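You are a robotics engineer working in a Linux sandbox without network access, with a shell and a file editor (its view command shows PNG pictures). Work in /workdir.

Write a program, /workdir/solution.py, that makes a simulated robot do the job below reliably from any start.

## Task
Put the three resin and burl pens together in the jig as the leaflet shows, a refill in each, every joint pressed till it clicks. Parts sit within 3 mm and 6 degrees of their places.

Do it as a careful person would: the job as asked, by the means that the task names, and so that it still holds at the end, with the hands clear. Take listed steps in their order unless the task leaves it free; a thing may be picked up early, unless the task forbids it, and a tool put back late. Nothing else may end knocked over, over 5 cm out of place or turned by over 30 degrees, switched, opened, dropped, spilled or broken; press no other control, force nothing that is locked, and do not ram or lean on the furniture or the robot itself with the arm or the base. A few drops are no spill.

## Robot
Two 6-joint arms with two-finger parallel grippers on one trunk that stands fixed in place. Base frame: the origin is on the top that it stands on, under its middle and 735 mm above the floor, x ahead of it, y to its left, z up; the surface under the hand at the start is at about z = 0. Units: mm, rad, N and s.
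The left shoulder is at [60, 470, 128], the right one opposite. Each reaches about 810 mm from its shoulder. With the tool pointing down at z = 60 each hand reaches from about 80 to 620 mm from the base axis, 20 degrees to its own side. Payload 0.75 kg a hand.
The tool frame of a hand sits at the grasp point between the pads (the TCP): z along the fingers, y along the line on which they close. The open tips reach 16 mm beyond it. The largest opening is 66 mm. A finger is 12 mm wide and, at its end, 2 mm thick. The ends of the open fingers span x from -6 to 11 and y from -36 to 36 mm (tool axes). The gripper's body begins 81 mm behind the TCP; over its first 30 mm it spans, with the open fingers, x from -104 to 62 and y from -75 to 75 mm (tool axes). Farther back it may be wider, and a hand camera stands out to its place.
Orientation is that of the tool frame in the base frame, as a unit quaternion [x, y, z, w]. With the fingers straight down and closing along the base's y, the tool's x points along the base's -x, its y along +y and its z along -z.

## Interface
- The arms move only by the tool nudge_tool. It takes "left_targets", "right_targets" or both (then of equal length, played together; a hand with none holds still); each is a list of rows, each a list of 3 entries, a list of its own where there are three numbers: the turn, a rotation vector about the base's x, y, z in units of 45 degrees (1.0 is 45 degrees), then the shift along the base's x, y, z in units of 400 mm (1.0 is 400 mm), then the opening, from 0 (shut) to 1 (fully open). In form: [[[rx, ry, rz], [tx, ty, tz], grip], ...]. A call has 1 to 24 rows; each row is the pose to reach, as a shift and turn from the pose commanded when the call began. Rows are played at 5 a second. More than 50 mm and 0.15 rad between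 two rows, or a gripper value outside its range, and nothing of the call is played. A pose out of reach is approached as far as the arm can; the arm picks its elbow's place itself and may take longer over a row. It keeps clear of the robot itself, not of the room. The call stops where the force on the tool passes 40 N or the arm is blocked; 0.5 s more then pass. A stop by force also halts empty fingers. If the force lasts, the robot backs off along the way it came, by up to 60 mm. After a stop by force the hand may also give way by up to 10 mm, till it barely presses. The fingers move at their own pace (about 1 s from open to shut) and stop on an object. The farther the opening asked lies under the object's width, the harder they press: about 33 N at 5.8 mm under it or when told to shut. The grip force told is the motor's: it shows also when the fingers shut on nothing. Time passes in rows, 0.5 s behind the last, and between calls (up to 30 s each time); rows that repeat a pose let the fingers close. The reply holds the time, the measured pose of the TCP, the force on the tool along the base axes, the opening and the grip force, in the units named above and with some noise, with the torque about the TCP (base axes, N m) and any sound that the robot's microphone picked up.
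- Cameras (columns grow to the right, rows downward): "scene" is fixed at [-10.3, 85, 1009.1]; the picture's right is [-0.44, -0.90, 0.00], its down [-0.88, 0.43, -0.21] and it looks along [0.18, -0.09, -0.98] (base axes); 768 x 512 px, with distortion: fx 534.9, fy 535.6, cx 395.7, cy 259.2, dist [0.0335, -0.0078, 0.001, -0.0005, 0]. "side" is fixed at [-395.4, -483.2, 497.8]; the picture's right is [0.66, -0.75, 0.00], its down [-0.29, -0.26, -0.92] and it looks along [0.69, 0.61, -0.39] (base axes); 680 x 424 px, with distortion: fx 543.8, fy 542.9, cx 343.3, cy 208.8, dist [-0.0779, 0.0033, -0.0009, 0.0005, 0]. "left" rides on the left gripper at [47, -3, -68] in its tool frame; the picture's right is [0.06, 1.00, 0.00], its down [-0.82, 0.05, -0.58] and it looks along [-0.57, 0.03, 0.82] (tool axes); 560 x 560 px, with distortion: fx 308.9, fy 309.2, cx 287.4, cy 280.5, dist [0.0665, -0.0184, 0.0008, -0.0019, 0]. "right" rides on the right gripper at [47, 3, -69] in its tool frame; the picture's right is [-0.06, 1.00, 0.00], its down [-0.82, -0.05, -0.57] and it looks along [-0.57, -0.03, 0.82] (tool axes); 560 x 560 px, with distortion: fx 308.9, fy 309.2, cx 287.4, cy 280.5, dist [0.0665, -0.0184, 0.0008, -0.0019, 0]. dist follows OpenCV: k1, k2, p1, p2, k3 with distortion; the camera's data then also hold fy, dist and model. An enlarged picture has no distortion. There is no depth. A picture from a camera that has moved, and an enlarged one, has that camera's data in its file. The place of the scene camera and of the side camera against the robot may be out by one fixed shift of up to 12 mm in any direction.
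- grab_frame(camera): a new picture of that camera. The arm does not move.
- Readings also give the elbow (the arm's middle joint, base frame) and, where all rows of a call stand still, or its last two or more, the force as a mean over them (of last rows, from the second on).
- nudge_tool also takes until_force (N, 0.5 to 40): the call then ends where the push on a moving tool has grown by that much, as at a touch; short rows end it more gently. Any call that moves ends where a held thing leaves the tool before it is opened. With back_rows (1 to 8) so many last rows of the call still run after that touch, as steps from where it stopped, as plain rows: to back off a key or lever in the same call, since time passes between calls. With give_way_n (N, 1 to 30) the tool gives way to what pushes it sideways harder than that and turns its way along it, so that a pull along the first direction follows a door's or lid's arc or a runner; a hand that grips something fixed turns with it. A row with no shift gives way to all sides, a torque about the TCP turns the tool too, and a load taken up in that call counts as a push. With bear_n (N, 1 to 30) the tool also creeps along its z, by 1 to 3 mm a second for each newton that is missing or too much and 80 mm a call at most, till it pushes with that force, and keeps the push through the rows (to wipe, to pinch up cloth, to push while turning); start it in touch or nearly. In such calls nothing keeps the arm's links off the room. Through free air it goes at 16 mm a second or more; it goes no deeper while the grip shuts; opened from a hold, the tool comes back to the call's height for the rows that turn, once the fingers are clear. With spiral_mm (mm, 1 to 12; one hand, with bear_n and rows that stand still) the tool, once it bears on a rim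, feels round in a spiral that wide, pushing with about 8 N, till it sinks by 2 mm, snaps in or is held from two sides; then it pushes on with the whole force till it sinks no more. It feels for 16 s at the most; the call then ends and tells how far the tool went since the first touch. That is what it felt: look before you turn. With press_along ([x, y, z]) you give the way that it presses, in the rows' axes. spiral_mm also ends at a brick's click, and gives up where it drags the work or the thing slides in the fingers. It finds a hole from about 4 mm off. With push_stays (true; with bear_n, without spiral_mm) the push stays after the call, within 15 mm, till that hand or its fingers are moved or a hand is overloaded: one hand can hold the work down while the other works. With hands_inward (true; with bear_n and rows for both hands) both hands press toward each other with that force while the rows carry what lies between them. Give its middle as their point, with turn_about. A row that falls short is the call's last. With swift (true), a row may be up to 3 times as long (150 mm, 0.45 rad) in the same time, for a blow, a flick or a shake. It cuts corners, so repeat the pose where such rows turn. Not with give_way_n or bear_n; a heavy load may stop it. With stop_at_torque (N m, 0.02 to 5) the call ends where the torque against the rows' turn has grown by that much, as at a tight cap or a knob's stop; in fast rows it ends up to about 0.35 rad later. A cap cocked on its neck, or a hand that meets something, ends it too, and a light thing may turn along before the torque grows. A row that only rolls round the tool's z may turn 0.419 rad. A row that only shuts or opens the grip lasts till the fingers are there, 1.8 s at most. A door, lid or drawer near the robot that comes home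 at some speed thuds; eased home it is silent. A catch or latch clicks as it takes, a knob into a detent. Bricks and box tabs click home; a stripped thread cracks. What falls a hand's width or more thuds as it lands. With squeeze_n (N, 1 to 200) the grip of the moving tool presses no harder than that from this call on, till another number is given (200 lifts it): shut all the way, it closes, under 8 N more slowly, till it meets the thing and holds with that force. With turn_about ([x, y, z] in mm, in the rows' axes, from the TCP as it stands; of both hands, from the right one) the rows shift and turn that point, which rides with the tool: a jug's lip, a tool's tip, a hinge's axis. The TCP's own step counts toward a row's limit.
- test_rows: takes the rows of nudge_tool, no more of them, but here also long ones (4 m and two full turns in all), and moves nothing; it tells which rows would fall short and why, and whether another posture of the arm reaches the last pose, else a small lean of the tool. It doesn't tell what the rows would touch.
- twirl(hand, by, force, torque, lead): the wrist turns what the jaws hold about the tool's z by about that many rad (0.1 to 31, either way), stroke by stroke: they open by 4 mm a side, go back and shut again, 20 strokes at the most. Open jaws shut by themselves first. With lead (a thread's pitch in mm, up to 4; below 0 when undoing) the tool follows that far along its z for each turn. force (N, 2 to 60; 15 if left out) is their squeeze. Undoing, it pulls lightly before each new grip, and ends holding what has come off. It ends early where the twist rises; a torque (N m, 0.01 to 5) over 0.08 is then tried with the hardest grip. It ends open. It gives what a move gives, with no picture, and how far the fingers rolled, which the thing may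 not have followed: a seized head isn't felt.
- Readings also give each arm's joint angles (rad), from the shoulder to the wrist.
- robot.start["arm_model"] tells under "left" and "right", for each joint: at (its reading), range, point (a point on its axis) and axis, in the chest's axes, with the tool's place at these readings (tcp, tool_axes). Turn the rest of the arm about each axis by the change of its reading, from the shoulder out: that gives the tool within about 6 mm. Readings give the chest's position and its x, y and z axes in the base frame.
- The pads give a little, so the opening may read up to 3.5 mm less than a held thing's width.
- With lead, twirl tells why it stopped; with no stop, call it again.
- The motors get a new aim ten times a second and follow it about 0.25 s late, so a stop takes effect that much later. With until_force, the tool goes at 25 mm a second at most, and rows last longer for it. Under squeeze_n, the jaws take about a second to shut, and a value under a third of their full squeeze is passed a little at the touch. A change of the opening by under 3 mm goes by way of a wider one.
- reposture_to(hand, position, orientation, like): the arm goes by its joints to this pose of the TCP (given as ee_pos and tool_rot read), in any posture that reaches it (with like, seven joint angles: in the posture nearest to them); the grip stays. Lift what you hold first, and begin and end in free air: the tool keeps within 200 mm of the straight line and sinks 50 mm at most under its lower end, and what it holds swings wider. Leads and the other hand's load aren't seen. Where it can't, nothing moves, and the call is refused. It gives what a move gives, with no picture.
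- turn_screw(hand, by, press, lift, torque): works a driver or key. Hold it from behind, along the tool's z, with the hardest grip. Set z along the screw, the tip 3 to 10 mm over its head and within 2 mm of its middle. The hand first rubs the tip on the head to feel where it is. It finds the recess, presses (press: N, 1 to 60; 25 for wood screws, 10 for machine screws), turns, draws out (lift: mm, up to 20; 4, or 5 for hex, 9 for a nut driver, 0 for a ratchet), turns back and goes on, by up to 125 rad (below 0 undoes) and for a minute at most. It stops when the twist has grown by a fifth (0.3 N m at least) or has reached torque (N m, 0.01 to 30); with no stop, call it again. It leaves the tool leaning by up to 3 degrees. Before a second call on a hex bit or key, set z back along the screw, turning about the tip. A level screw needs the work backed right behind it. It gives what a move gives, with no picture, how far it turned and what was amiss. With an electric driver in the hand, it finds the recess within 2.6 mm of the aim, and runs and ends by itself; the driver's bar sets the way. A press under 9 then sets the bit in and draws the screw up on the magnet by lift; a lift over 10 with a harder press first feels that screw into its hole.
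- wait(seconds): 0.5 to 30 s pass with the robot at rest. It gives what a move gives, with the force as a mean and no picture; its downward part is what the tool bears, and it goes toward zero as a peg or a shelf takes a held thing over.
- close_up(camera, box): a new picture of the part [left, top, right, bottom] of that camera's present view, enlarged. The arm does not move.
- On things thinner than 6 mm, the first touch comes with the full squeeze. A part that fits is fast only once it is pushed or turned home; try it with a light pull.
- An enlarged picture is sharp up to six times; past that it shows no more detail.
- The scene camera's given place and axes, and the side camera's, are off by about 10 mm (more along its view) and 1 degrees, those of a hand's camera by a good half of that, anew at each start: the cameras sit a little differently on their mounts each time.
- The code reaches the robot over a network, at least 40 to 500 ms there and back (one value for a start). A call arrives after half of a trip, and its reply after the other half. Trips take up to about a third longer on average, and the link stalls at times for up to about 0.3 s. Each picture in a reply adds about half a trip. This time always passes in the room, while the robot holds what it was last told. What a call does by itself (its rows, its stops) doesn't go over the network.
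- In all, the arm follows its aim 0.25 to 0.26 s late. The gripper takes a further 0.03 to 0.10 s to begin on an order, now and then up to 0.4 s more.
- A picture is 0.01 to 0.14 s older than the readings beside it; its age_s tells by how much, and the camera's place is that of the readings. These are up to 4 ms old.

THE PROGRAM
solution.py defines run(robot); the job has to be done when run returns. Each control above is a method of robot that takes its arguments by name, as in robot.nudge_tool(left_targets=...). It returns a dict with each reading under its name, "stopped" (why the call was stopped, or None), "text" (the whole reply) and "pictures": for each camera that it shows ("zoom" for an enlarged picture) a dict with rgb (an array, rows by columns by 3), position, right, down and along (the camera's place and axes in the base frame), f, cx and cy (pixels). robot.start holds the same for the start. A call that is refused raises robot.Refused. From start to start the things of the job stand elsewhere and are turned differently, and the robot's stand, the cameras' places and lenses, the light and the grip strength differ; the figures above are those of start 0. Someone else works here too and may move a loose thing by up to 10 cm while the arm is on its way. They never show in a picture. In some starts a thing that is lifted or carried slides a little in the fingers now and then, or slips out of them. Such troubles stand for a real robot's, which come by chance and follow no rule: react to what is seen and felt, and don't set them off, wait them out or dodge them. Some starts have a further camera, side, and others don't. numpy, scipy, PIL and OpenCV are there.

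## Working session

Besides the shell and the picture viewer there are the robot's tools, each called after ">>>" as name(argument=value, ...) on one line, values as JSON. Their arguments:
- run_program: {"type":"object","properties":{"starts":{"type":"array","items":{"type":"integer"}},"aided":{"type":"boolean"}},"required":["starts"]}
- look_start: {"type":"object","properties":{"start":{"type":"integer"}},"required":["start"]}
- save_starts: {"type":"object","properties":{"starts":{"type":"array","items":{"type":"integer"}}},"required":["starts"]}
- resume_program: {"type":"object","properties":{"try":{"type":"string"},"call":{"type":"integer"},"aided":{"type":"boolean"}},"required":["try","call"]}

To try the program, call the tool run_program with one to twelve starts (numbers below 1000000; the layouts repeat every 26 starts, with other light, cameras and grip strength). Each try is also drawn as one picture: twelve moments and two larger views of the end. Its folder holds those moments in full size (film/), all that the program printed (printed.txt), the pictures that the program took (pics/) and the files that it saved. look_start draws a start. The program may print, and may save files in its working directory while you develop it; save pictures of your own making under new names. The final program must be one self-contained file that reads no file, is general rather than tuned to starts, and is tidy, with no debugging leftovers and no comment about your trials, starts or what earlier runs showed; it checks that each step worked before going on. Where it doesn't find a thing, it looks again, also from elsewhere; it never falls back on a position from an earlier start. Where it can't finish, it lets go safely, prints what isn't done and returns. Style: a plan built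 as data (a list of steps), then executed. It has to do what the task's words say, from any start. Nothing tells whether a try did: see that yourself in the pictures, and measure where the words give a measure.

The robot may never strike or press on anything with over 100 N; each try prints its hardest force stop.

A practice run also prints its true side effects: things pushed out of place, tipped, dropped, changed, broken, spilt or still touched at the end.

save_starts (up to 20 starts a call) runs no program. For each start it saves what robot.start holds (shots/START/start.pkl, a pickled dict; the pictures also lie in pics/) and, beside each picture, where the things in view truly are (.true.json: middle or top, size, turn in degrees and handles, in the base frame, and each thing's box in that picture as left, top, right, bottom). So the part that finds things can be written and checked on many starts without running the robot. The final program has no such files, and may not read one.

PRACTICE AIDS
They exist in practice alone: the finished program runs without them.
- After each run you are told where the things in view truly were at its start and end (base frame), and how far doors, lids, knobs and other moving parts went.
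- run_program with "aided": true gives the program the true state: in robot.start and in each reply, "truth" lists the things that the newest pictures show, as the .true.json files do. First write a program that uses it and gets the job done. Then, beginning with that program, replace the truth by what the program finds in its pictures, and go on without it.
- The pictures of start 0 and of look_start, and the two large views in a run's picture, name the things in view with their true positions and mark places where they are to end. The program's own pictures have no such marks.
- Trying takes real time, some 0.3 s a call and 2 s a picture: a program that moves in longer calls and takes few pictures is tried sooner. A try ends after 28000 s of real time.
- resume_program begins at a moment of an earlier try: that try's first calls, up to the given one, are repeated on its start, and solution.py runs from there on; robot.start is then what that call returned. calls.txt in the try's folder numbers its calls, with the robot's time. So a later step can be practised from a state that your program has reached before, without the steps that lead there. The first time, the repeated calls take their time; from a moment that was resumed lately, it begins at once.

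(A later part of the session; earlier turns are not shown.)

View /workdir/view/m.png

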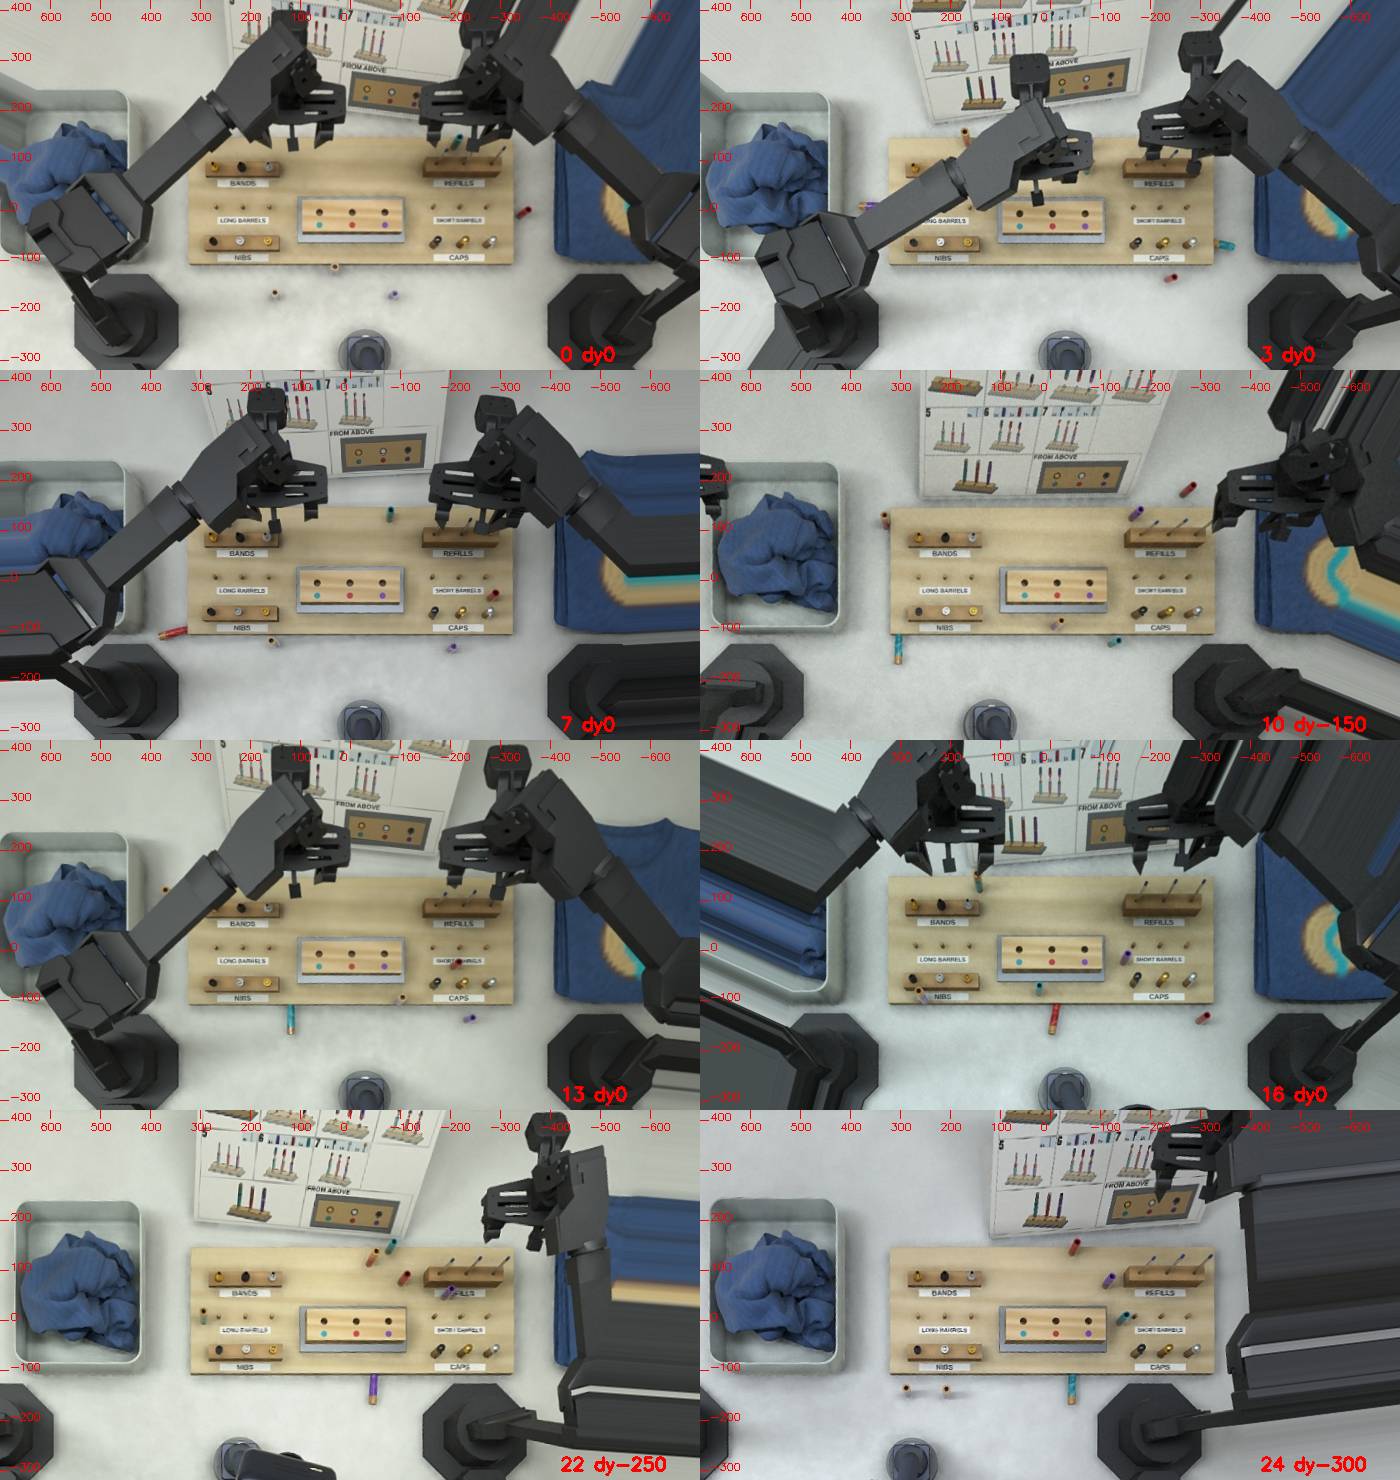

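View /workdir/view/a.png

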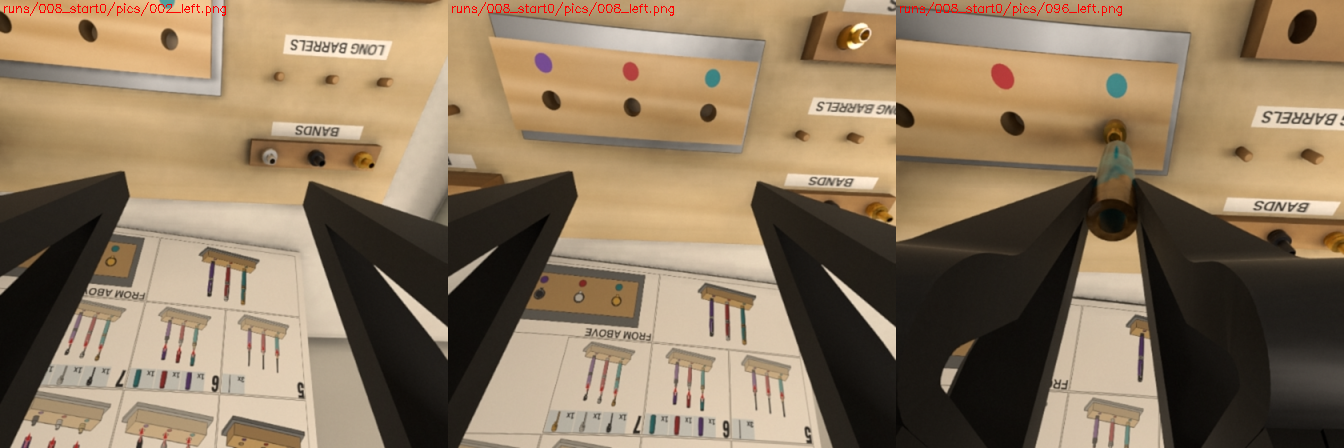

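```bash
cd /workdir; ls; wc -l src/* exp/* tools/*; cat src/a_geometry.py src/b_picture.py
```

```text
exp
pics
runs
shots
solution.py
src
start0
tools
view
   92 src/a_geometry.py
  146 src/b_picture.py
  132 src/c_board.py
  133 src/d_kinematics.py
   30 src/e_fingers.py
   59 src/f_shapes.py
  106 exp/arm0.py
   36 exp/base.py
   13 exp/e1.py
   16 exp/e10.py
   20 exp/e11.py
   11 exp/e12.py
    7 exp/e13.py
   13 exp/e2.py
   21 exp/e3.py
   23 exp/e4.py
   16 exp/e5.py
   11 exp/e6.py
   10 exp/e7.py
   15 exp/e8.py
   12 exp/e9.py
   14 exp/kin.py
   99 tools/ba.py
   33 tools/kin0.py
   49 tools/lib.py
    9 tools/mk.py
   17 tools/mont.py
   27 tools/t1.py
   23 tools/t2.py
   24 tools/t3.py
    8 tools/t4.py
    4 tools/t5.py
   43 tools/t6.py
    8 tools/t7.py
   21 tools/t8.py
 1301 total
"""Assemble the three pens in the jig, as the leaflet shows.

All places are in the board's frame (mm): x away from the robot, y to its left, z up from the
table.  Every picture is matched against a model of the board, which tells where its camera truly
is and keeps each arm calibrated.  Parts are measured in the same way, as turned shapes.
"""
import math
from dataclasses import dataclass, field

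import cv2
import numpy as np
from scipy.spatial.transform import Rotation

# ------------------------------------------------------------------------------------ geometry

UP = np.array([0.0, 0.0, 1.0])


def turn(vector):
    return cv2.Rodrigues(np.asarray(vector, float))[0]


def turn_vector(matrix):
    return Rotation.from_matrix(matrix).as_rotvec()


def unit(vectors):
    return vectors / (np.linalg.norm(vectors, axis=-1, keepdims=True) + 1e-12)


def pose(position=(0.0, 0.0, 0.0), rotation=None):
    matrix = np.eye(4)
    matrix[:3, 3] = position
    if rotation is not None:
        matrix[:3, :3] = rotation
    return matrix


def inverse(frame):
    return pose(-frame[:3, :3].T @ frame[:3, 3], frame[:3, :3].T)


def carry(frame, points):
    return np.asarray(points, float) @ frame[:3, :3].T + frame[:3, 3]


def stepped(frame, step):
    """The frame after a step (turn, shift) given in its own axes."""
    return frame @ pose(step[3:], turn(step[:3]))


def step_between(start, end):
    relative = inverse(start) @ end
    return np.r_[turn_vector(relative[:3, :3]), relative[:3, 3]]


def shifted(frame, shift):
    return pose(shift) @ frame


def blend(start, end, share):
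    return stepped(start, step_between(start, end) * share)


def lean(frame):
    """Angle of the frame's z against the vertical, in degrees."""
    return math.degrees(math.acos(np.clip(frame[2, 2], -1, 1)))


def frame_along(position, axis, heading=(1.0, 0.0, 0.0)):
    """A frame with z along the axis and x as near to the heading as it can be."""
    z = unit(np.asarray(axis, float))
    y = np.cross(z, heading)
    y = unit(y if np.linalg.norm(y) > 1e-3 else np.cross(z, [0.3, 0.5, 0.8]))
    return pose(position, np.column_stack([np.cross(y, z), y, z]))


def hand_pose(position, heading, tilt=0.0):
    """The tool pointing down, its camera behind it as seen along the heading (degrees).

    A tilt swings the fingers forward along the heading, so that the camera comes down.
    """
    rotation = turn([0, 0, math.radians(heading)]) @ turn([0, -math.radians(tilt), 0])
    return pose(position, rotation @ np.diag([-1.0, 1.0, -1.0]))


def spread(turn_deg, shift_mm):
    """Information matrix of a pose known to these standard deviations."""
    sigma = np.r_[np.radians(np.broadcast_to(turn_deg, 3)), np.broadcast_to(shift_mm, 3)]
    return np.diag(sigma ** -2.0)


# ------------------------------------------------------------------------------------ pictures

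class Picture:
    """A camera picture with its lens.  `told` is the reported camera pose, `pose` the true one."""

    def __init__(self, data):
        self.rgb = np.asarray(data["rgb"])
        self.smooth = cv2.GaussianBlur(self.rgb.astype(np.float32), (0, 0), 0.7)
        self.size = np.array(self.rgb.shape[1::-1])
        self.focal = np.array([data["f"], data.get("fy", data["f"])], float)
        self.centre = np.array([data["cx"], data["cy"]], float)
        self.distortion = np.array(data.get("dist", np.zeros(5)), float)
        axes = np.column_stack([data["right"], data["down"], data["along"]])
        self.told = pose(data["position"], Rotation.from_matrix(axes).as_matrix())
        self.pose = self.told.copy()
        self.hidden = np.zeros(self.rgb.shape[:2], np.uint8)

    def pixels(self, points):
        """Pixels of points given in the camera's own frame."""
        depth = np.maximum(points[..., 2], 1.0)
        x, y = points[..., 0] / depth, points[..., 1] / depth
        k1, k2, p1, p2, _ = self.distortion
        r2 = np.minimum(x * x + y * y, 2.2)
        gain = 1 + k1 * r2 + k2 * r2 * r2
        bent = np.stack([x * gain + 2 * p1 * x * y + p2 * (r2 + 2 * x * x),
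                         y * gain + 2 * p2 * x * y + p1 * (r2 + 2 * y * y)], -1)
        return bent * self.focal + self.centre

    def project(self, points):
        return self.pixels(carry(inverse(self.pose), points))

    def rays(self, pixels):
        lens = np.array([[self.focal[0], 0, self.centre[0]], [0, self.focal[1], self.centre[1]],
                         [0, 0, 1]])
        flat = cv2.undistortPoints(np.asarray(pixels, float).reshape(-1, 1, 2), lens,
                                   self.distortion).reshape(-1, 2)
        return unit(np.column_stack([flat, np.ones(len(flat))])) @ self.pose[:3, :3].T

    def on_level(self, pixels, height):
        rays, eye = self.rays(pixels), self.pose[:3, 3]
        return eye + rays * ((height - eye[2]) / np.minimum(rays[:, 2:], -1e-3))

    def shows(self, pixels, border=3):
        inside = np.all((pixels > border) & (pixels < self.size - 1 - border), axis=-1)
        column, row = np.moveaxis(np.where(inside[..., None], pixels, 0).astype(int), -1, 0)
        return inside & (self.hidden[row, column] == 0)

    def sample(self, pixels, image=None):
        grid = np.asarray(pixels, np.float32)
        rows = grid.reshape(-1, grid.shape[-2], 2)
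        values = cv2.remap(self.smooth if image is None else image, rows, None, cv2.INTER_LINEAR,
                           borderMode=cv2.BORDER_REPLICATE)
        return values.reshape(*grid.shape[:-1], -1)

    def hide(self, pixels, margin=3):
        """Mark the convex hull of these pixels as not showing the scene."""
        hull = cv2.convexHull(np.clip(pixels, -1e4, 1e4).astype(np.int32))
        cv2.fillConvexPoly(self.hidden, hull, 1)
        cv2.polylines(self.hidden, [hull], True, 1, max(1, int(2 * margin)))


@dataclass
class Outline:
    """Points on a model's visible edges, in the model's frame.

    Seen from the camera, the body lies to the left of the tangent.  `contrast` weighs the colour
    channels so that the sum rises into the body; all zeros stand for any change of colour.
    """
    points: np.ndarray
    tangents: np.ndarray
    contrast: np.ndarray


@dataclass
class Match:
    pose: np.ndarray          # of the model, in the camera's frame
    information: np.ndarray   # what the picture alone tells about a step of that pose
    found: int                # edge points that fit
    expected: int             # edge points that should show

    @property
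    def share(self):
        return self.found / max(self.expected, 1)


def edge_profiles(picture, model_pose, outline, reach):
    """Edge strength across each shown outline point: points, pixels, normals, offsets, strength."""
    seen = carry(model_pose, outline.points)
    pixels = picture.pixels(seen)
    keep = picture.shows(pixels) & (seen[:, 2] > 15)
    points, pixels, contrast = outline.points[keep], pixels[keep], outline.contrast[keep]
    along = unit(picture.pixels(carry(model_pose, points + 0.05 * outline.tangents[keep])) - pixels)
    across = np.column_stack([along[:, 1], -along[:, 0]])
    offsets = np.arange(-reach - 1.0, reach + 1.01, 0.5)
    if not len(points):
        return points, pixels, across, offsets[1:-1], np.zeros((0, len(offsets) - 2))
    line = pixels[:, None] + across[:, None] * offsets[:, None]
    colour = sum(picture.sample(line + side * along[:, None]) for side in (-1.5, 0, 1.5)) / 3
    change = (colour[:, 2:] - colour[:, :-2]) / (colour.mean(1, keepdims=True) + 8)
    strength = np.where(contrast.any(1)[:, None], np.einsum("nsc,nc->ns", change, contrast),
                        np.sqrt((change ** 2).mean(2)))
    return points, pixels, across, offsets[1:-1], strength


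def pose_slopes(picture, model_pose, points, across):
    """How far each point moves across its edge, in pixels, for a step of the model's pose."""
    here = picture.pixels(carry(model_pose, points))
    sizes = np.array([1e-4] * 3 + [1e-2] * 3)
    moved = [picture.pixels(carry(stepped(model_pose, step), points)) for step in np.diag(sizes)]
    return np.column_stack([((there - here) * across).sum(1) for there in moved]) / sizes


def match_edges(picture, outline_for, guess, trust, reaches, start=None, noise=0.5):
    """Fit a model's pose in the camera's frame to the picture's edges.

    `trust` is the information matrix of the guess, `reaches` the search widths (pixels) from
    coarse to fine, and `outline_for(eye)` gives the edges visible from a point of the model's frame.
    """
    current = guess if start is None else start
    result = Match(current, np.zeros((6, 6)), 0, 0)
    for reach in reaches:
        outline = outline_for(inverse(current)[:3, 3])
        points, pixels, across, offsets, strength = edge_profiles(picture, current, outline, reach)
        rows = np.arange(len(points))
        favoured = np.minimum(strength, 0.12 + 0.25 * strength) * np.exp(-0.7 * (offsets / reach) ** 2)
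        peaks = (strength[:, 1:-1] >= strength[:, :-2]) & (strength[:, 1:-1] >= strength[:, 2:])
        best = (favoured[:, 1:-1] * peaks).argmax(1) + 1
        before, peak, after = (strength[rows, best + side] for side in (-1, 0, 1))
        sharp = (peak > 0.025) & (peak >= before) & (peak >= after)
        if sharp.sum() < 8:
            return Match(current, np.zeros((6, 6)), 0, len(points))
        offset = offsets[best] + 0.25 * (before - after) / np.minimum(before - 2 * peak + after, -1e-6)
        targets = (pixels + across * offset[:, None])[sharp]
        points, across = points[sharp], across[sharp]
        width = max(noise, reach / 6)
        for _ in range(4):
            misses = ((targets - picture.pixels(carry(current, points))) * across).sum(1)
            slopes = pose_slopes(picture, current, points, across)
            weights = 0.25 / (width ** 2 + misses ** 2)
            information = slopes.T @ (slopes * weights[:, None])
            pull = slopes.T @ (weights * misses) - trust @ step_between(guess, current)
            current = stepped(current, np.linalg.solve(information + trust, pull))
        result = Match(current, information, int((np.abs(misses) < 1.6 * width).sum()), len(rows))
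    return result
```

```bash
cd /workdir; cat src/c_board.py src/d_kinematics.py
```

```text
# ------------------------------------------------------------------------------------ the board

BOARD_TOP, JIG_TOP = 18.0, 52.0
HOLE_X, DOT_X, STATION_Y = -19.0, -43.0, (62.0, 0.0, -62.0)
RACK_X, RACK_Y = 73.0, (160.0, 212.0, 264.0)

WOODEN, GREY, DARKER, WHITE, LIGHTER = ((1, 0, -1), (-1, 0, 1), (-0.33, -0.34, -0.33), (0, 0, 1),
                                        (0.33, 0.34, 0.33))
PAINTED = (0.0, 0.0, 0.0)

# Lower corner, upper corner, and how the block stands out from what lies round it.
BLOCKS = (
    ((-109.8, -319.5, 0.0), (138.9, 319.5, BOARD_TOP), WOODEN),
    ((-69.5, -104.6, BOARD_TOP), (19.4, 104.6, 25.9), GREY),
    ((-55.0, -95.0, 26.0), (5.0, 95.0, JIG_TOP), WOODEN),
    ((-87.0, 140.0, BOARD_TOP), (-59.0, 284.0, 41.2), DARKER),
    ((59.0, 140.0, BOARD_TOP), (87.0, 284.0, 29.0), DARKER),
    ((59.0, -284.0, BOARD_TOP), (87.0, -140.0, 51.8), DARKER),
)
LABELS = [(x, y) for x in (-98.0, -25.0, 48.0) for y in (-212.0, 212.0)]
LABEL_HALF = (7.05, 50.05)


def board_edges():
    """Columns of: point, tangent, normal of the face to its left, to its right, contrast."""
    rows = []

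    def line(a, b, left, right, contrast, gap):
        a, b = np.array(a, float), np.array(b, float)
        count = max(3, int(np.linalg.norm(b - a) / gap))
        rows.extend((a + (b - a) * (i + 0.5) / count, unit(b - a), left, right, contrast)
                    for i in range(count))

    def corners(low, high):
        ring = [(low[0], low[1]), (high[0], low[1]), (high[0], high[1]), (low[0], high[1])]
        return zip(ring, ring[1:] + ring[:1])

    sides = [(0, -1, 0), (1, 0, 0), (0, 1, 0), (-1, 0, 0)]
    for low, high, contrast in BLOCKS:
        gap = 10.0 if low[2] == 0 else 6.0
        for i, (a, b) in enumerate(corners(low, high)):
            line((*a, high[2]), (*b, high[2]), UP, sides[i], contrast, gap)
            line((*b, low[2]), (*a, low[2]), -UP, sides[i], contrast, gap)
            if high[2] - low[2] > 10:
                line((*a, high[2]), (*a, low[2]), sides[i], sides[i - 1], contrast, gap)
    for middle in LABELS:
        for a, b in corners(np.subtract(middle, LABEL_HALF), np.add(middle, LABEL_HALF)):
            line((*a, BOARD_TOP + 0.4), (*b, BOARD_TOP + 0.4), UP, -UP, WHITE, 5.0)
    for y in STATION_Y:
        for x, z, radius, contrast in ((HOLE_X, JIG_TOP, 6.75, DARKER),
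                                       (DOT_X, JIG_TOP + 0.3, 5.85, PAINTED)):
            for angle in np.arange(16) * math.pi / 8:
                c, s = math.cos(angle), math.sin(angle)
                rows.append(((x + radius * c, y + radius * s, z), (-s, c, 0), UP, -UP, contrast))
    return [np.array(column, float) for column in zip(*rows)]


BOARD_EDGES = board_edges()


def behind_blocks(points, eye):
    """Which points the board and its blocks hide from the eye."""
    toward = unit(eye - points) + 1e-9
    hidden = np.zeros(len(points), bool)
    for low, high, _ in BLOCKS:
        a, b = (np.add(low, 0.3) - points) / toward, (np.subtract(high, 0.3) - points) / toward
        enter, leave = np.minimum(a, b).max(1), np.maximum(a, b).min(1)
        hidden |= (enter < leave) & (leave > 1)
    return hidden


def board_outline(eye):
    points, tangents, left, right, contrast = BOARD_EDGES
    toward = unit(eye - points)
    facing_left, facing_right = (left * toward).sum(1), (right * toward).sum(1)
    rim = ((facing_left > 0) != (facing_right > 0)) & (np.maximum(facing_left, facing_right) > 0.15)
    crease = (facing_left > 0.15) & (facing_right > 0.15) & (left[:, 2] > 0.5)
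    keep = (rim | crease) & ~behind_blocks(points, eye)
    tangents = tangents * np.where(facing_left > 0, 1, -1)[:, None]
    contrast = np.where(crease[:, None], LIGHTER, contrast)
    return Outline(points[keep], tangents[keep], contrast[keep])


def search_board(picture, guess, trust, swing):
    """Match the board from many directions of view, up to `swing` rad off the guess."""
    count = max(1, round(swing * picture.focal[0] / 11))
    angles = np.linspace(-swing, swing, 2 * count + 1)
    starts = [pose(rotation=turn([a, b, 0])) @ guess for a in angles for b in angles]
    rough = [match_edges(picture, board_outline, guess, trust, (10, 6), start) for start in starts]
    rough.sort(key=lambda match: -match.found)
    fine = [match_edges(picture, board_outline, guess, trust, (6, 4, 3, 2), match.pose)
            for match in rough[:4]]
    return max(fine, key=lambda match: match.found)


def woodiness(rgb):
    level = np.log(rgb.astype(np.float32) + 8)
    return level[..., 0] - level[..., 2]


def find_board(picture):
    """Pose of the board in the base frame by a fixed camera, or None.  Sets the picture's pose."""
    cell, low, high = 4.0, np.array([-200.0, -900.0]), np.array([1000.0, 900.0])
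    x, y = np.meshgrid(*(np.arange(a, b, cell) for a, b in zip(low, high)), indexing="ij")
    picture.pose = picture.told
    pixels = picture.project(np.stack([x, y, np.full_like(x, BOARD_TOP)], -1))
    plan = np.clip(woodiness(picture.sample(pixels)), -0.3, 1.2) * picture.shows(pixels)
    u, v = np.meshgrid(*[np.arange(-360, 361, cell)] * 2, indexing="ij")
    candidates = []
    for yaw in np.radians(np.arange(-60, 61, 3)):
        bx, by = u * math.cos(yaw) + v * math.sin(yaw), v * math.cos(yaw) - u * math.sin(yaw)

        def within(block, margin=0.0):
            a, b = np.subtract(block[0], margin), np.add(block[1], margin)
            return (bx > a[0]) & (bx < b[0]) & (by > a[1]) & (by < b[1])

        wood = within(BLOCKS[0]) & ~(within(BLOCKS[1]) & ~within(BLOCKS[2]))
        bare = within(BLOCKS[0], 24) & ~wood
        template = (wood / wood.sum() - bare / bare.sum()).astype(np.float32)
        _, score, _, (j, i) = cv2.minMaxLoc(cv2.filter2D(plan.astype(np.float32), -1, template))
        candidates.append((score, pose((x[i, j], y[i, j], 0), turn([0, 0, yaw]))))
    candidates.sort(key=lambda candidate: -candidate[0])
    best = max((match_edges(picture, board_outline, inverse(picture.told) @ board,
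                            spread((1, 1, 5), 20), (12, 8, 5, 3, 2, 2))
                for _, board in candidates[:4]), key=lambda match: match.found)
    if best.share < 0.3 or best.found < 150:
        return None
    picture.pose = inverse(best.pose)
    board = picture.told @ best.pose
    return pose((*board[:2, 3], 0), turn([0, 0, math.atan2(board[1, 0], board[0, 0])]))


# ------------------------------------------------------------------------------------ the arms

MOVING_JOINTS = [0, 1, 3, 4, 5, 6]


class Linkage:
    """An arm with a spherical wrist.  At zero angles it points straight up."""

    def __init__(self, model, chest):
        at, points, axes, limits = (np.array(model[key], float)[MOVING_JOINTS]
                                    for key in ("at", "point", "axis", "range"))
        undone, upright_points, upright_axes = np.eye(4), [], []
        for angle, point, axis in zip(at, points, unit(axes)):
            upright_points.append(carry(undone, point))
            upright_axes.append(undone[:3, :3] @ axis)
            undone = undone @ pose(point) @ pose(rotation=turn(-angle * axis)) @ pose(-point)
        self.signs = np.sign(np.sum(upright_axes, axis=1))
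        self.limits = np.sort(limits * self.signs[:, None], axis=1)
        self.shoulder = upright_points[1] + np.round(chest)
        self.upper = upright_points[2] - upright_points[1]
        self.fore = upright_points[4][2] - upright_points[2][2]
        self.hand = carry(undone, model["tcp"])[2] - upright_points[4][2]

    def frames(self, q):
        """The frame of each link, and last that of the tool, in the base frame."""
        offsets = (self.shoulder, (0, 0, 0), (self.upper[0], 0, self.upper[2]), (0, 0, self.fore),
                   (0, 0, 0), (0, 0, self.hand))
        frame, frames = np.eye(4), []
        for i, (angle, offset) in enumerate(zip(q, offsets)):
            c, s = math.cos(angle), math.sin(angle)
            about_z = i in (0, 3, 5)
            frame = frame @ pose(offset, [[c, -s, 0], [s, c, 0], [0, 0, 1]] if about_z
                                 else [[c, 0, s], [0, 1, 0], [-s, 0, c]])
            frames.append(frame)
        return frames

    def tool(self, q):
        return self.frames(q)[-1]

    def angles(self, tool):
        """Joint angles for a tool pose, elbow up, or None if it lies too far."""
        wrist = tool[:3, 3] - self.hand * tool[:3, 2] - self.shoulder
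        upper, bend = math.hypot(self.upper[0], self.upper[2]), math.atan2(self.upper[0], self.upper[2])
        span = np.linalg.norm(wrist)
        cosine = (span ** 2 - upper ** 2 - self.fore ** 2) / (2 * upper * self.fore)
        if abs(cosine) > 0.9995:
            return None
        elbow = math.acos(cosine)
        swing = math.atan2(wrist[1], wrist[0])
        lift = (math.atan2(math.hypot(wrist[0], wrist[1]), wrist[2]) - bend
                - math.atan2(self.fore * math.sin(elbow), upper + self.fore * cosine))
        rest = turn([0, -(lift + elbow + bend), 0]) @ turn([0, 0, -swing]) @ tool[:3, :3]
        return np.array([swing, lift, elbow + bend, math.atan2(rest[1, 2], rest[0, 2]),
                         math.acos(np.clip(rest[2, 2], -1, 1)), math.atan2(rest[2, 1], -rest[2, 0])])

    def slack(self, q):
        """How far (rad) the angles stay from the joints' ends and from stretched postures."""
        if q is None:
            return -1.0
        stretched = q[2] - math.atan2(self.upper[0], self.upper[2]) - 0.15
        return min((q - self.limits[:, 0]).min(), (self.limits[:, 1] - q).min(), stretched,
                   q[4] - 0.25)

    def leverage(self, q):
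        """Gravity's moment about each joint, in units of the hand's weight times a metre."""
        frames = self.frames(q)
        elbow, wrist, tip = (frames[i][:3, 3] for i in (2, 3, 5))
        masses = ((0.6 * elbow + 0.4 * self.shoulder, 0.9, 1), ((elbow + wrist) / 2, 0.8, 2),
                  ((wrist + tip) / 2, 1.0, 5))
        moments = np.zeros(6)
        for i, frame in enumerate(frames):
            axis = frame[:3, 2 if i in (0, 3, 5) else 1]
            for place, weight, last_joint in masses:
                if i <= last_joint:
                    arm = place - frame[:3, 3]
                    moments[i] += weight * (arm[0] * axis[1] - arm[1] * axis[0]) / 1000
        return moments


class Calibration:
    """Kalman estimate of where an arm's tool and camera truly are, given its motor angles."""

    JOINTS, SAG, MOUNT, BASE = slice(0, 6), slice(6, 12), slice(12, 18), slice(18, 24)
    SIGMA = np.r_[[0.04] * 6, [0.015] * 6, [0.012] * 3, [5.0] * 3, 0.002, 0.002, 0.02, 20.0, 20.0, 2.0]
    STEPS = SIGMA * 1e-3

    def __init__(self, linkage, base, mount):
        self.linkage, self.base, self.told_mount = linkage, base, mount
        self.state = np.zeros(24)
        self.covariance = np.diag(self.SIGMA ** 2)

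    def mount(self, state=None):
        return stepped(self.told_mount, (self.state if state is None else state)[self.MOUNT])

    def origin(self, state=None):
        return stepped(self.base, (self.state if state is None else state)[self.BASE])

    def errors(self, q, state):
        return state[self.JOINTS] + state[self.SAG] * self.linkage.leverage(q)

    def tool(self, q, state=None):
        state = self.state if state is None else state
        return self.origin(state) @ self.linkage.tool(q + self.errors(q, state))

    def camera(self, q, state=None):
        return self.tool(q, state) @ self.mount(state)

    def angles(self, tool):
        """The motor angles that truly put the tool there, or None."""
        q = self.linkage.angles(inverse(self.origin()) @ tool)
        return None if q is None else q - self.errors(q, self.state)

    def travelled(self, angles):
        """Let the estimate age as the joints turn."""
        self.covariance[self.JOINTS, self.JOINTS] += np.diag(2e-8 + 3e-6 * np.abs(angles))

    def predict(self, model):
        """A pose that depends on the state, its slopes, and the information matrix of it."""
        now = model(self.state)
        slopes = np.column_stack([step_between(now, model(self.state + step))
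                                  for step in np.diag(self.STEPS)]) / self.STEPS
        floor = np.linalg.inv(spread(0.03, 0.05))
        return now, slopes, np.linalg.inv(slopes @ self.covariance @ slopes.T + floor)

    def correct(self, model, match):
        """Take in a match that began from `predict(model)`."""
        now, slopes, trust = self.predict(model)
        gain = self.covariance @ slopes.T @ trust
        self.state = self.state + gain @ step_between(now, match.pose)
        narrowed = np.linalg.inv(trust) - np.linalg.inv(trust + match.information)
        self.covariance = self.covariance - gain @ narrowed @ gain.T
```

```bash
cd /workdir; cat src/e_fingers.py src/f_shapes.py exp/arm0.py
```

```text
TIP_Z, TIP_X = 16.0, (-1.4, 8.6)


def finger_corners(opening):
    """One finger's outline as the hand's camera sees it, from its outer side round to its inner."""
    front, back = (np.array([x, opening / 2, TIP_Z]) for x in TIP_X[::-1])
    outer = front + (0, 1.6, 0)
    return np.array([outer + 30 * np.array([0.2, 0.432, -1]), outer, front, back,
                     back + 45 * np.array([-0.355, 0.097, -1])])


def finger_outline(opening):
    corners, points, tangents = finger_corners(opening), [], []
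    for side in (1, -1):
        for a, b, count in zip(corners, corners[1:], (20, 3, 10, 25)):
            for share in np.arange(1, count + 1) / (count + 1):
                points.append((a + (b - a) * share) * (1, side, 1))
                tangents.append(unit(b - a) * (side, 1, side))
    return Outline(np.array(points), np.array(tangents), np.tile(DARKER, (len(points), 1)))


def hide_fingers(picture, mount, opening):
    corners = finger_corners(opening)
    solid = np.vstack([corners, corners[1] + 60 * np.array([0.2, 0.432, -1]),
                       corners[3] + 75 * np.array([-0.355, 0.097, -1]),
                       corners[3] + 75 * np.array([-0.355, 0.4, -1])])
    for side in (1, -1):
        picture.hide(picture.pixels(carry(inverse(mount), solid * (1, side, 1))), 3)




class Shape:
    """A turned part: (height, radius) from its lower end to its upper, and the bores of its ends."""

    def __init__(self, profile, bores=(0.0, 0.0)):
        self.profile, self.bores = np.array(profile, float), bores
        self.length, self.radius = self.profile[-1, 0], self.profile[:, 1].max()

    def radius_at(self, heights):
        return np.interp(heights, *self.profile.T, left=0, right=0)

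    def covers(self, points, eye):
        """Which points the part hides from the eye; both are given in the part's frame."""
        steps = np.r_[0.5, 1, 2, 3:40:1.5, 40:160:4]
        path = points[:, None] + unit(eye - points)[:, None] * steps[:, None]
        return (np.hypot(path[..., 0], path[..., 1]) < self.radius_at(path[..., 2]) - 0.25).any(1)

    def outline(self, eye, gap=1.5):
        ring = np.vstack([(0, 0), self.profile, (self.length, 0)])
        run = np.diff(ring, axis=0)
        normals = unit(np.column_stack([run[:, 0], -run[:, 1]]))
        far, bearing = math.hypot(eye[0], eye[1]) + 1e-6, math.atan2(eye[1], eye[0])
        pieces = []

        def add(angles, z, r, along, keep, contrast=PAINTED):
            c, s, zero = np.cos(angles), np.sin(angles), np.zeros_like(angles)
            tangents = np.column_stack([along[0] * c - along[1] * s, along[0] * s + along[1] * c,
                                        along[2] + zero])
            points = np.column_stack([r * c, r * s, z + zero])
            pieces.append((points[keep], tangents[keep], np.tile(contrast, (keep.sum(), 1))))

        for (z, r), (dz, dr) in zip(ring, run):
            cosine = (r + dr / dz * (eye[2] - z)) / far if dz > 1.2 else 2.0
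            if abs(cosine) < 0.98:
                shares = np.arange(0.5, max(1, round(dz / gap))) / max(1, round(dz / gap))
                for side in (1, -1):
                    add(np.full(len(shares), bearing + side * math.acos(cosine)), z + dz * shares,
                        r + dr * shares, side * unit(np.array([dr, 0, dz])), shares > 0)
        for (z, r), below, above in zip(self.profile, normals, normals[1:]):
            if below[0] * above[1] - below[1] * above[0] > 0.3:
                angles = np.linspace(0, 2 * math.pi, round(6 * r / gap) + 6, endpoint=False)
                facing = [n[0] * (far * np.cos(angles - bearing) - r) + n[1] * (eye[2] - z) > 0
                          for n in (below, above)]
                add(angles, z, r, (0, 1, 0), facing[0] | facing[1])
        for z, bore, side in ((0.0, self.bores[0], -1), (self.length, self.bores[1], 1)):
            if bore and side * (eye[2] - z) > 0.15 * far:
                angles = np.linspace(0, 2 * math.pi, 24, endpoint=False)
                add(angles, z, bore, (0, side, 0), angles >= 0, DARKER)
        points, tangents, contrast = (np.vstack(column) for column in zip(*pieces))
        shown = ~self.covers(points, eye)
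        return Outline(points[shown], tangents[shown], contrast[shown])


NIB = Shape([(0, 1.9), (12, 6.0), (16, 6.45), (28, 6.5), (28.01, 7.0), (34, 7.0), (34.01, 4.15),
             (41.2, 4.15), (42, 3.6)], (0, 3.0))
LONG = Shape([(0, 6.95), (10, 7.4), (20, 7.75), (38, 8.1), (58, 7.85)], (4.35, 4.35))
BAND = Shape([(0, 3.6), (0.7, 4.15), (8, 4.15), (8.01, 8.25), (19, 8.25), (19.01, 4.15),
              (32.3, 4.15), (33, 3.6)], (3.0, 3.0))
import pickle
STIFFNESS=np.array([43,265,227,78,45,10.4])
FRICTION=np.array([4.5,10,5.5,2.5,3,4.5])*1e-3
def extra(r): return [x for x in r['text'].split('\n') if not x.startswith(('time','left_','right_','chest','left joints','right joints'))]
def jacobian(link,q,point):
    J=np.zeros((3,6))
    for i,f in enumerate(link.frames(q)): J[:,i]=np.cross(f[:3,2 if i in(0,3,5) else 1],point-f[:3,3])/1000
    return J
class Servo:
    def __init__(s):
        s.gains=np.column_stack([-5/STIFFNESS,np.zeros(6),FRICTION]); s.cov=np.array([np.diag([(2/k)**2,.002**2,(.3*f)**2]) for k,f in zip(STIFFNESS,FRICTION)])
    def lead(s,lev,d=np.zeros(6)): return (s.gains*np.column_stack([lev,np.ones(6),d])).sum(1)
    def learn(s,lev,d,seen,moved):
        for j in np.flatnonzero(moved):
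            x=np.array([lev[j],1,d[j]]); s.cov[j,1,1]+=.0007**2; k=s.cov[j]@x/(x@s.cov[j]@x+.002**2); s.gains[j]+=k*np.clip(seen[j]-x@s.gains[j],-.012,.012); s.cov[j]-=np.outer(k,x@s.cov[j])
class Arm:
    verbose=True
    def __init__(s,robot,name,base,log,model=None,chest=None,reply=None):
        s.robot,s.name,s.log=robot,name,log; st=robot.start
        s.link=Linkage(model or st['arm_model'][name],chest or st['chest position']); s.grip=1.; s.servo=Servo(); s.read(reply or st); s.cmd=s.q+s.lead(s.q); s.anchored=False; s.sure=False
        s.ref=Picture(robot.grab_frame(camera=name)['pictures'][name])
        if base is not None: s.cal=Calibration(s.link,base,inverse(s.told)@s.ref.told); s.fingers(s.ref)
    def lead(s,q,d=np.zeros(6)): return s.servo.lead(s.link.leverage(q),d)
    def read(s,r):
        s.reply=r; s.told=pose(r[s.name+'_ee_pos'],s.link.tool(np.array(r[s.name+'_joint angles'])[MOVING_JOINTS]*s.link.signs)[:3,:3]); s.q=s.link.angles(s.told); s.force=np.array(r[s.name+'_ft_force']); s.width=r[s.name+'_width']
    def anchor(s):
        s.cmd=s.q+s.lead(s.q); T=s.link.tool(s.cmd); q0=s.q
        s.read(s.robot.reposture_to(hand=s.name,position=T[:3,3].tolist(),orientation=Rotation.from_matrix(T[:3,:3]).as_quat().tolist(),like=list(s.reply[s.name+'_joint angles']))); s.anchored=True; print('   anchor',np.round((s.q-q0)*1e3,1),extra(s.reply))
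    def play(s,qs,**kw):
        for i in range(0,len(qs),24):
            T0=s.link.tool(s.cmd); rows=[]
            for q in qs[i:i+24]:
                T=s.link.tool(q); rows.append([(turn_vector(T[:3,:3]@T0[:3,:3].T)/(math.pi/4)).tolist(),((T-T0)[:3,3]/400).tolist(),float(s.grip)])
            q0=s.q; c0=s.cmd; r=s.robot.nudge_tool(**{s.name+'_targets':rows},**kw); s.read(r); s.cmd=qs[i:i+24][-1].copy(); s.cal.travelled(s.q-q0)
            s.log.append(dict(kind='move',hand=s.name,qs=qs[i:i+24],c0=c0,q0=q0,q=s.q,kw=kw,text=r['text'],stopped=r['stopped'],force=s.force,width=s.width,tool=s.tool))
            if extra(r) or r['stopped']: print('   !',extra(r))
            if 'now the measured' in r['text']: s.cmd=s.q+s.lead(s.q); s.anchored=False
            if r['stopped']: break
        return r
    @property
    def tool(s): return s.cal.tool(s.q)
    def path(s,q0,q1):
        n=1
        while True:
            qs=[q0+(q1-q0)*k/n for k in range(n+1)]; T=[s.link.tool(q) for q in qs]; d=np.array([step_between(a,b) for a,b in zip(T,T[1:])])
            if np.linalg.norm(d[:,3:],axis=1).max()<35 and np.linalg.norm(d[:,:3],axis=1).max()<.11: return qs[1:]
            n+=1
    def follow(s,qs,hold=2,relax=True,learn=True,pt=(3.3,0,12)):
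        cs=[]; q0=s.q; P=[q0]+list(qs)
            d=P[min(k+4,len(qs))]-P[max(0,min(k,len(qs)-8))]; d=np.clip(d/.002,-1,1); cs.append(q+s.lead(q,d))
        cs+=[cs[-1]]*hold; c=cs[-1]
        if relax: cs.append(qs[-1]+s.lead(qs[-1]))
        r=s.play(cs)
        if learn and s.anchored: s.servo.learn(s.link.leverage(s.q),d,c-s.q,(np.abs(d)==1)&((s.q-q0)*d>.004))
        if s.verbose: print('   mv',len(qs),'d',np.round((qs[-1]-q0)*1e3),'err',np.round((s.q-qs[-1])*1e3,1),np.round(carry(s.tool,pt)-carry(s.cal.tool(qs[-1]),pt),1))
        return r
    def go(s,T):
        if not s.anchored: s.anchor()
        q=s.cal.angles(T); assert s.link.slack(q)>0,(q,T); return s.follow(s.path(s.q,q))
    def line(s,T,step=2.,**kw):
        T0=s.tool; e=step_between(T0,T); n=max(3,int(math.ceil(max(np.linalg.norm(e[3:])/step,np.linalg.norm(e[:3])*200/step))))
        return s.follow([s.cal.angles(blend(T0,T,k/n)) for k in range(1,n+1)],**kw)
    def settle(s,T,tol=1.,n=3,pt=(3.3,0,12)):
        for i in range(n):
            e=carry(s.tool,pt)-carry(T,pt)
            if np.linalg.norm(e[:2])<tol and abs(e[2])<1.5: break
            s.line(T,.7 if np.linalg.norm(e)<3 else 2,pt=pt)
    def load(s,T,pt,force,extra_lead=0):
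        """Push down with the force, tool's level kept, sideways place that of T."""
        T=shifted(T,(0,0,carry(s.tool,pt)[2]-carry(T,pt)[2])); q=s.cal.angles(T); J=jacobian(s.link,q,carry(s.link.tool(q),pt)); push=-J[2]*force/STIFFNESS
        c=q+s.lead(q,np.clip(push/.004,-1,1))+push+extra_lead; c0=s.cmd; r=s.play([c0+(c-c0)*u for u in(.5,1)]); return q-s.q
    def fingers(s,p):
        o=finger_outline(s.width); model=lambda x:inverse(s.cal.mount(x)); g,_,tr=s.cal.predict(model)
        ms=[match_edges(p,lambda e:o,g,tr,(20,12,6,3,2),pose((x,y,z))@g) for x in(-4,4) for y in(-4,4) for z in(-10,0,10)]; m=max(ms,key=lambda m:m.found); s.cal.correct(model,m); print('   fingers',m.found,m.expected,s.cal.state[12:18])
    def watch(s,P,size,tag=None):
        p=s.ref; P=np.array(P,float); c=p.pixels(carry(inverse(s.cal.camera(s.q)),P)); dist=np.linalg.norm(s.cal.camera(s.q)[:3,3]-P); h=max(46,size/2/dist*309); c=np.clip(c,h,559-h)
        return s.shot((c[0]-h,c[1]-h,c[0]+h,c[1]+h),tag)
    def shot(s,box=None,tag=None):
        r=s.robot.grab_frame(camera=s.name) if box is None else s.robot.close_up(camera=s.name,box=[float(b) for b in box])
        p=Picture(list(r['pictures'].values())[0]); s.q=s.link.angles(p.told@inverse(s.cal.told_mount)); p.pose=s.cal.camera(s.q)
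        s.log.append(dict(kind='pic',hand=s.name,tag=tag,q=s.q,pose=p.pose,told=p.told,tool=s.tool,width=s.width,box=box)); return p
    def look(s,tag=None):
        p=s.shot(tag=tag); hide_fingers(p,s.cal.mount(),s.width)
        model=lambda x:inverse(s.cal.camera(s.q,x)); g,_,trust=s.cal.predict(model)
        m=match_edges(p,board_outline,g,trust,(8,5,3,2,2)) if s.sure else search_board(p,g,trust,.16)
        t0=s.tool; s.cal.correct(model,m); s.sure=True; p.pose=s.cal.camera(s.q); e=step_between(t0,s.tool); s.log[-1].update(pose=p.pose,tool=s.tool,state=s.cal.state.copy())
        print('   look',s.name,m.found,m.expected,np.round(np.degrees(e[:3]),2),np.round(e[3:],2)); return p
    def hand(s,w,**kw):
        s.grip=w/66; return s.play([s.cmd]*2,**kw)
def setup(robot):
    log=[]; b=find_board(Picture(robot.start['pictures']['scene'])); A={h:Arm(robot,h,inverse(b),log) for h in('left','right')}; return log,A['left'],A['right']
def done(log,*A): pickle.dump(dict(log=log,cal={a.name:(a.cal.state,a.cal.told_mount,a.cal.base) for a in A},cmd={a.name:a.cmd for a in A if a.anchored},grip={a.name:a.grip for a in A},servo={a.name:a.servo.gains for a in A}),open('log.pkl','wb')); print([np.round(a.servo.gains.T*1e3,1) for a in A])
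def grasp(P,h,t=0,z=12.):
    T=hand_pose((0,0,0),h,t); return shifted(T,np.array(P)-carry(T,(3.3,0,z)))
def back(G,d): return G@pose((0,0,-d))
def pick(A,G,w=30):
    A.hand(w); A.go(shifted(back(G,30),(0,0,50))); A.line(back(G,30),6); A.look(); A.line(G,3); A.settle(G); A.shot((150,110,430,390),'pre'); A.hand(0); print('width',A.width,A.reply[A.name+'_grip_force'],A.tool[:3,3]-G[:3,3]); return A.tool
def restore(robot):
    log=[]; A={}; r=robot.wait(seconds=.5)
    for h in('left','right'):
        s=Arm(robot,h,None,log,BLOB['model'][h],BLOB['chest'],r); s.grip=BLOB['grip'][h]
        st,m,b=map(np.array,BLOB['cal'][h]); s.cal=Calibration(s.link,b,m); s.cal.state=st; s.cal.covariance*=.01; s.sure=True; A[h]=s
        if h in BLOB['servo']: s.servo.gains=np.array(BLOB['servo'][h])
        if h in BLOB['cmd'] and BLOB['servo']: s.cmd=np.array(BLOB['cmd'][h]); s.anchored=True
    return log,A['left'],A['right']
```

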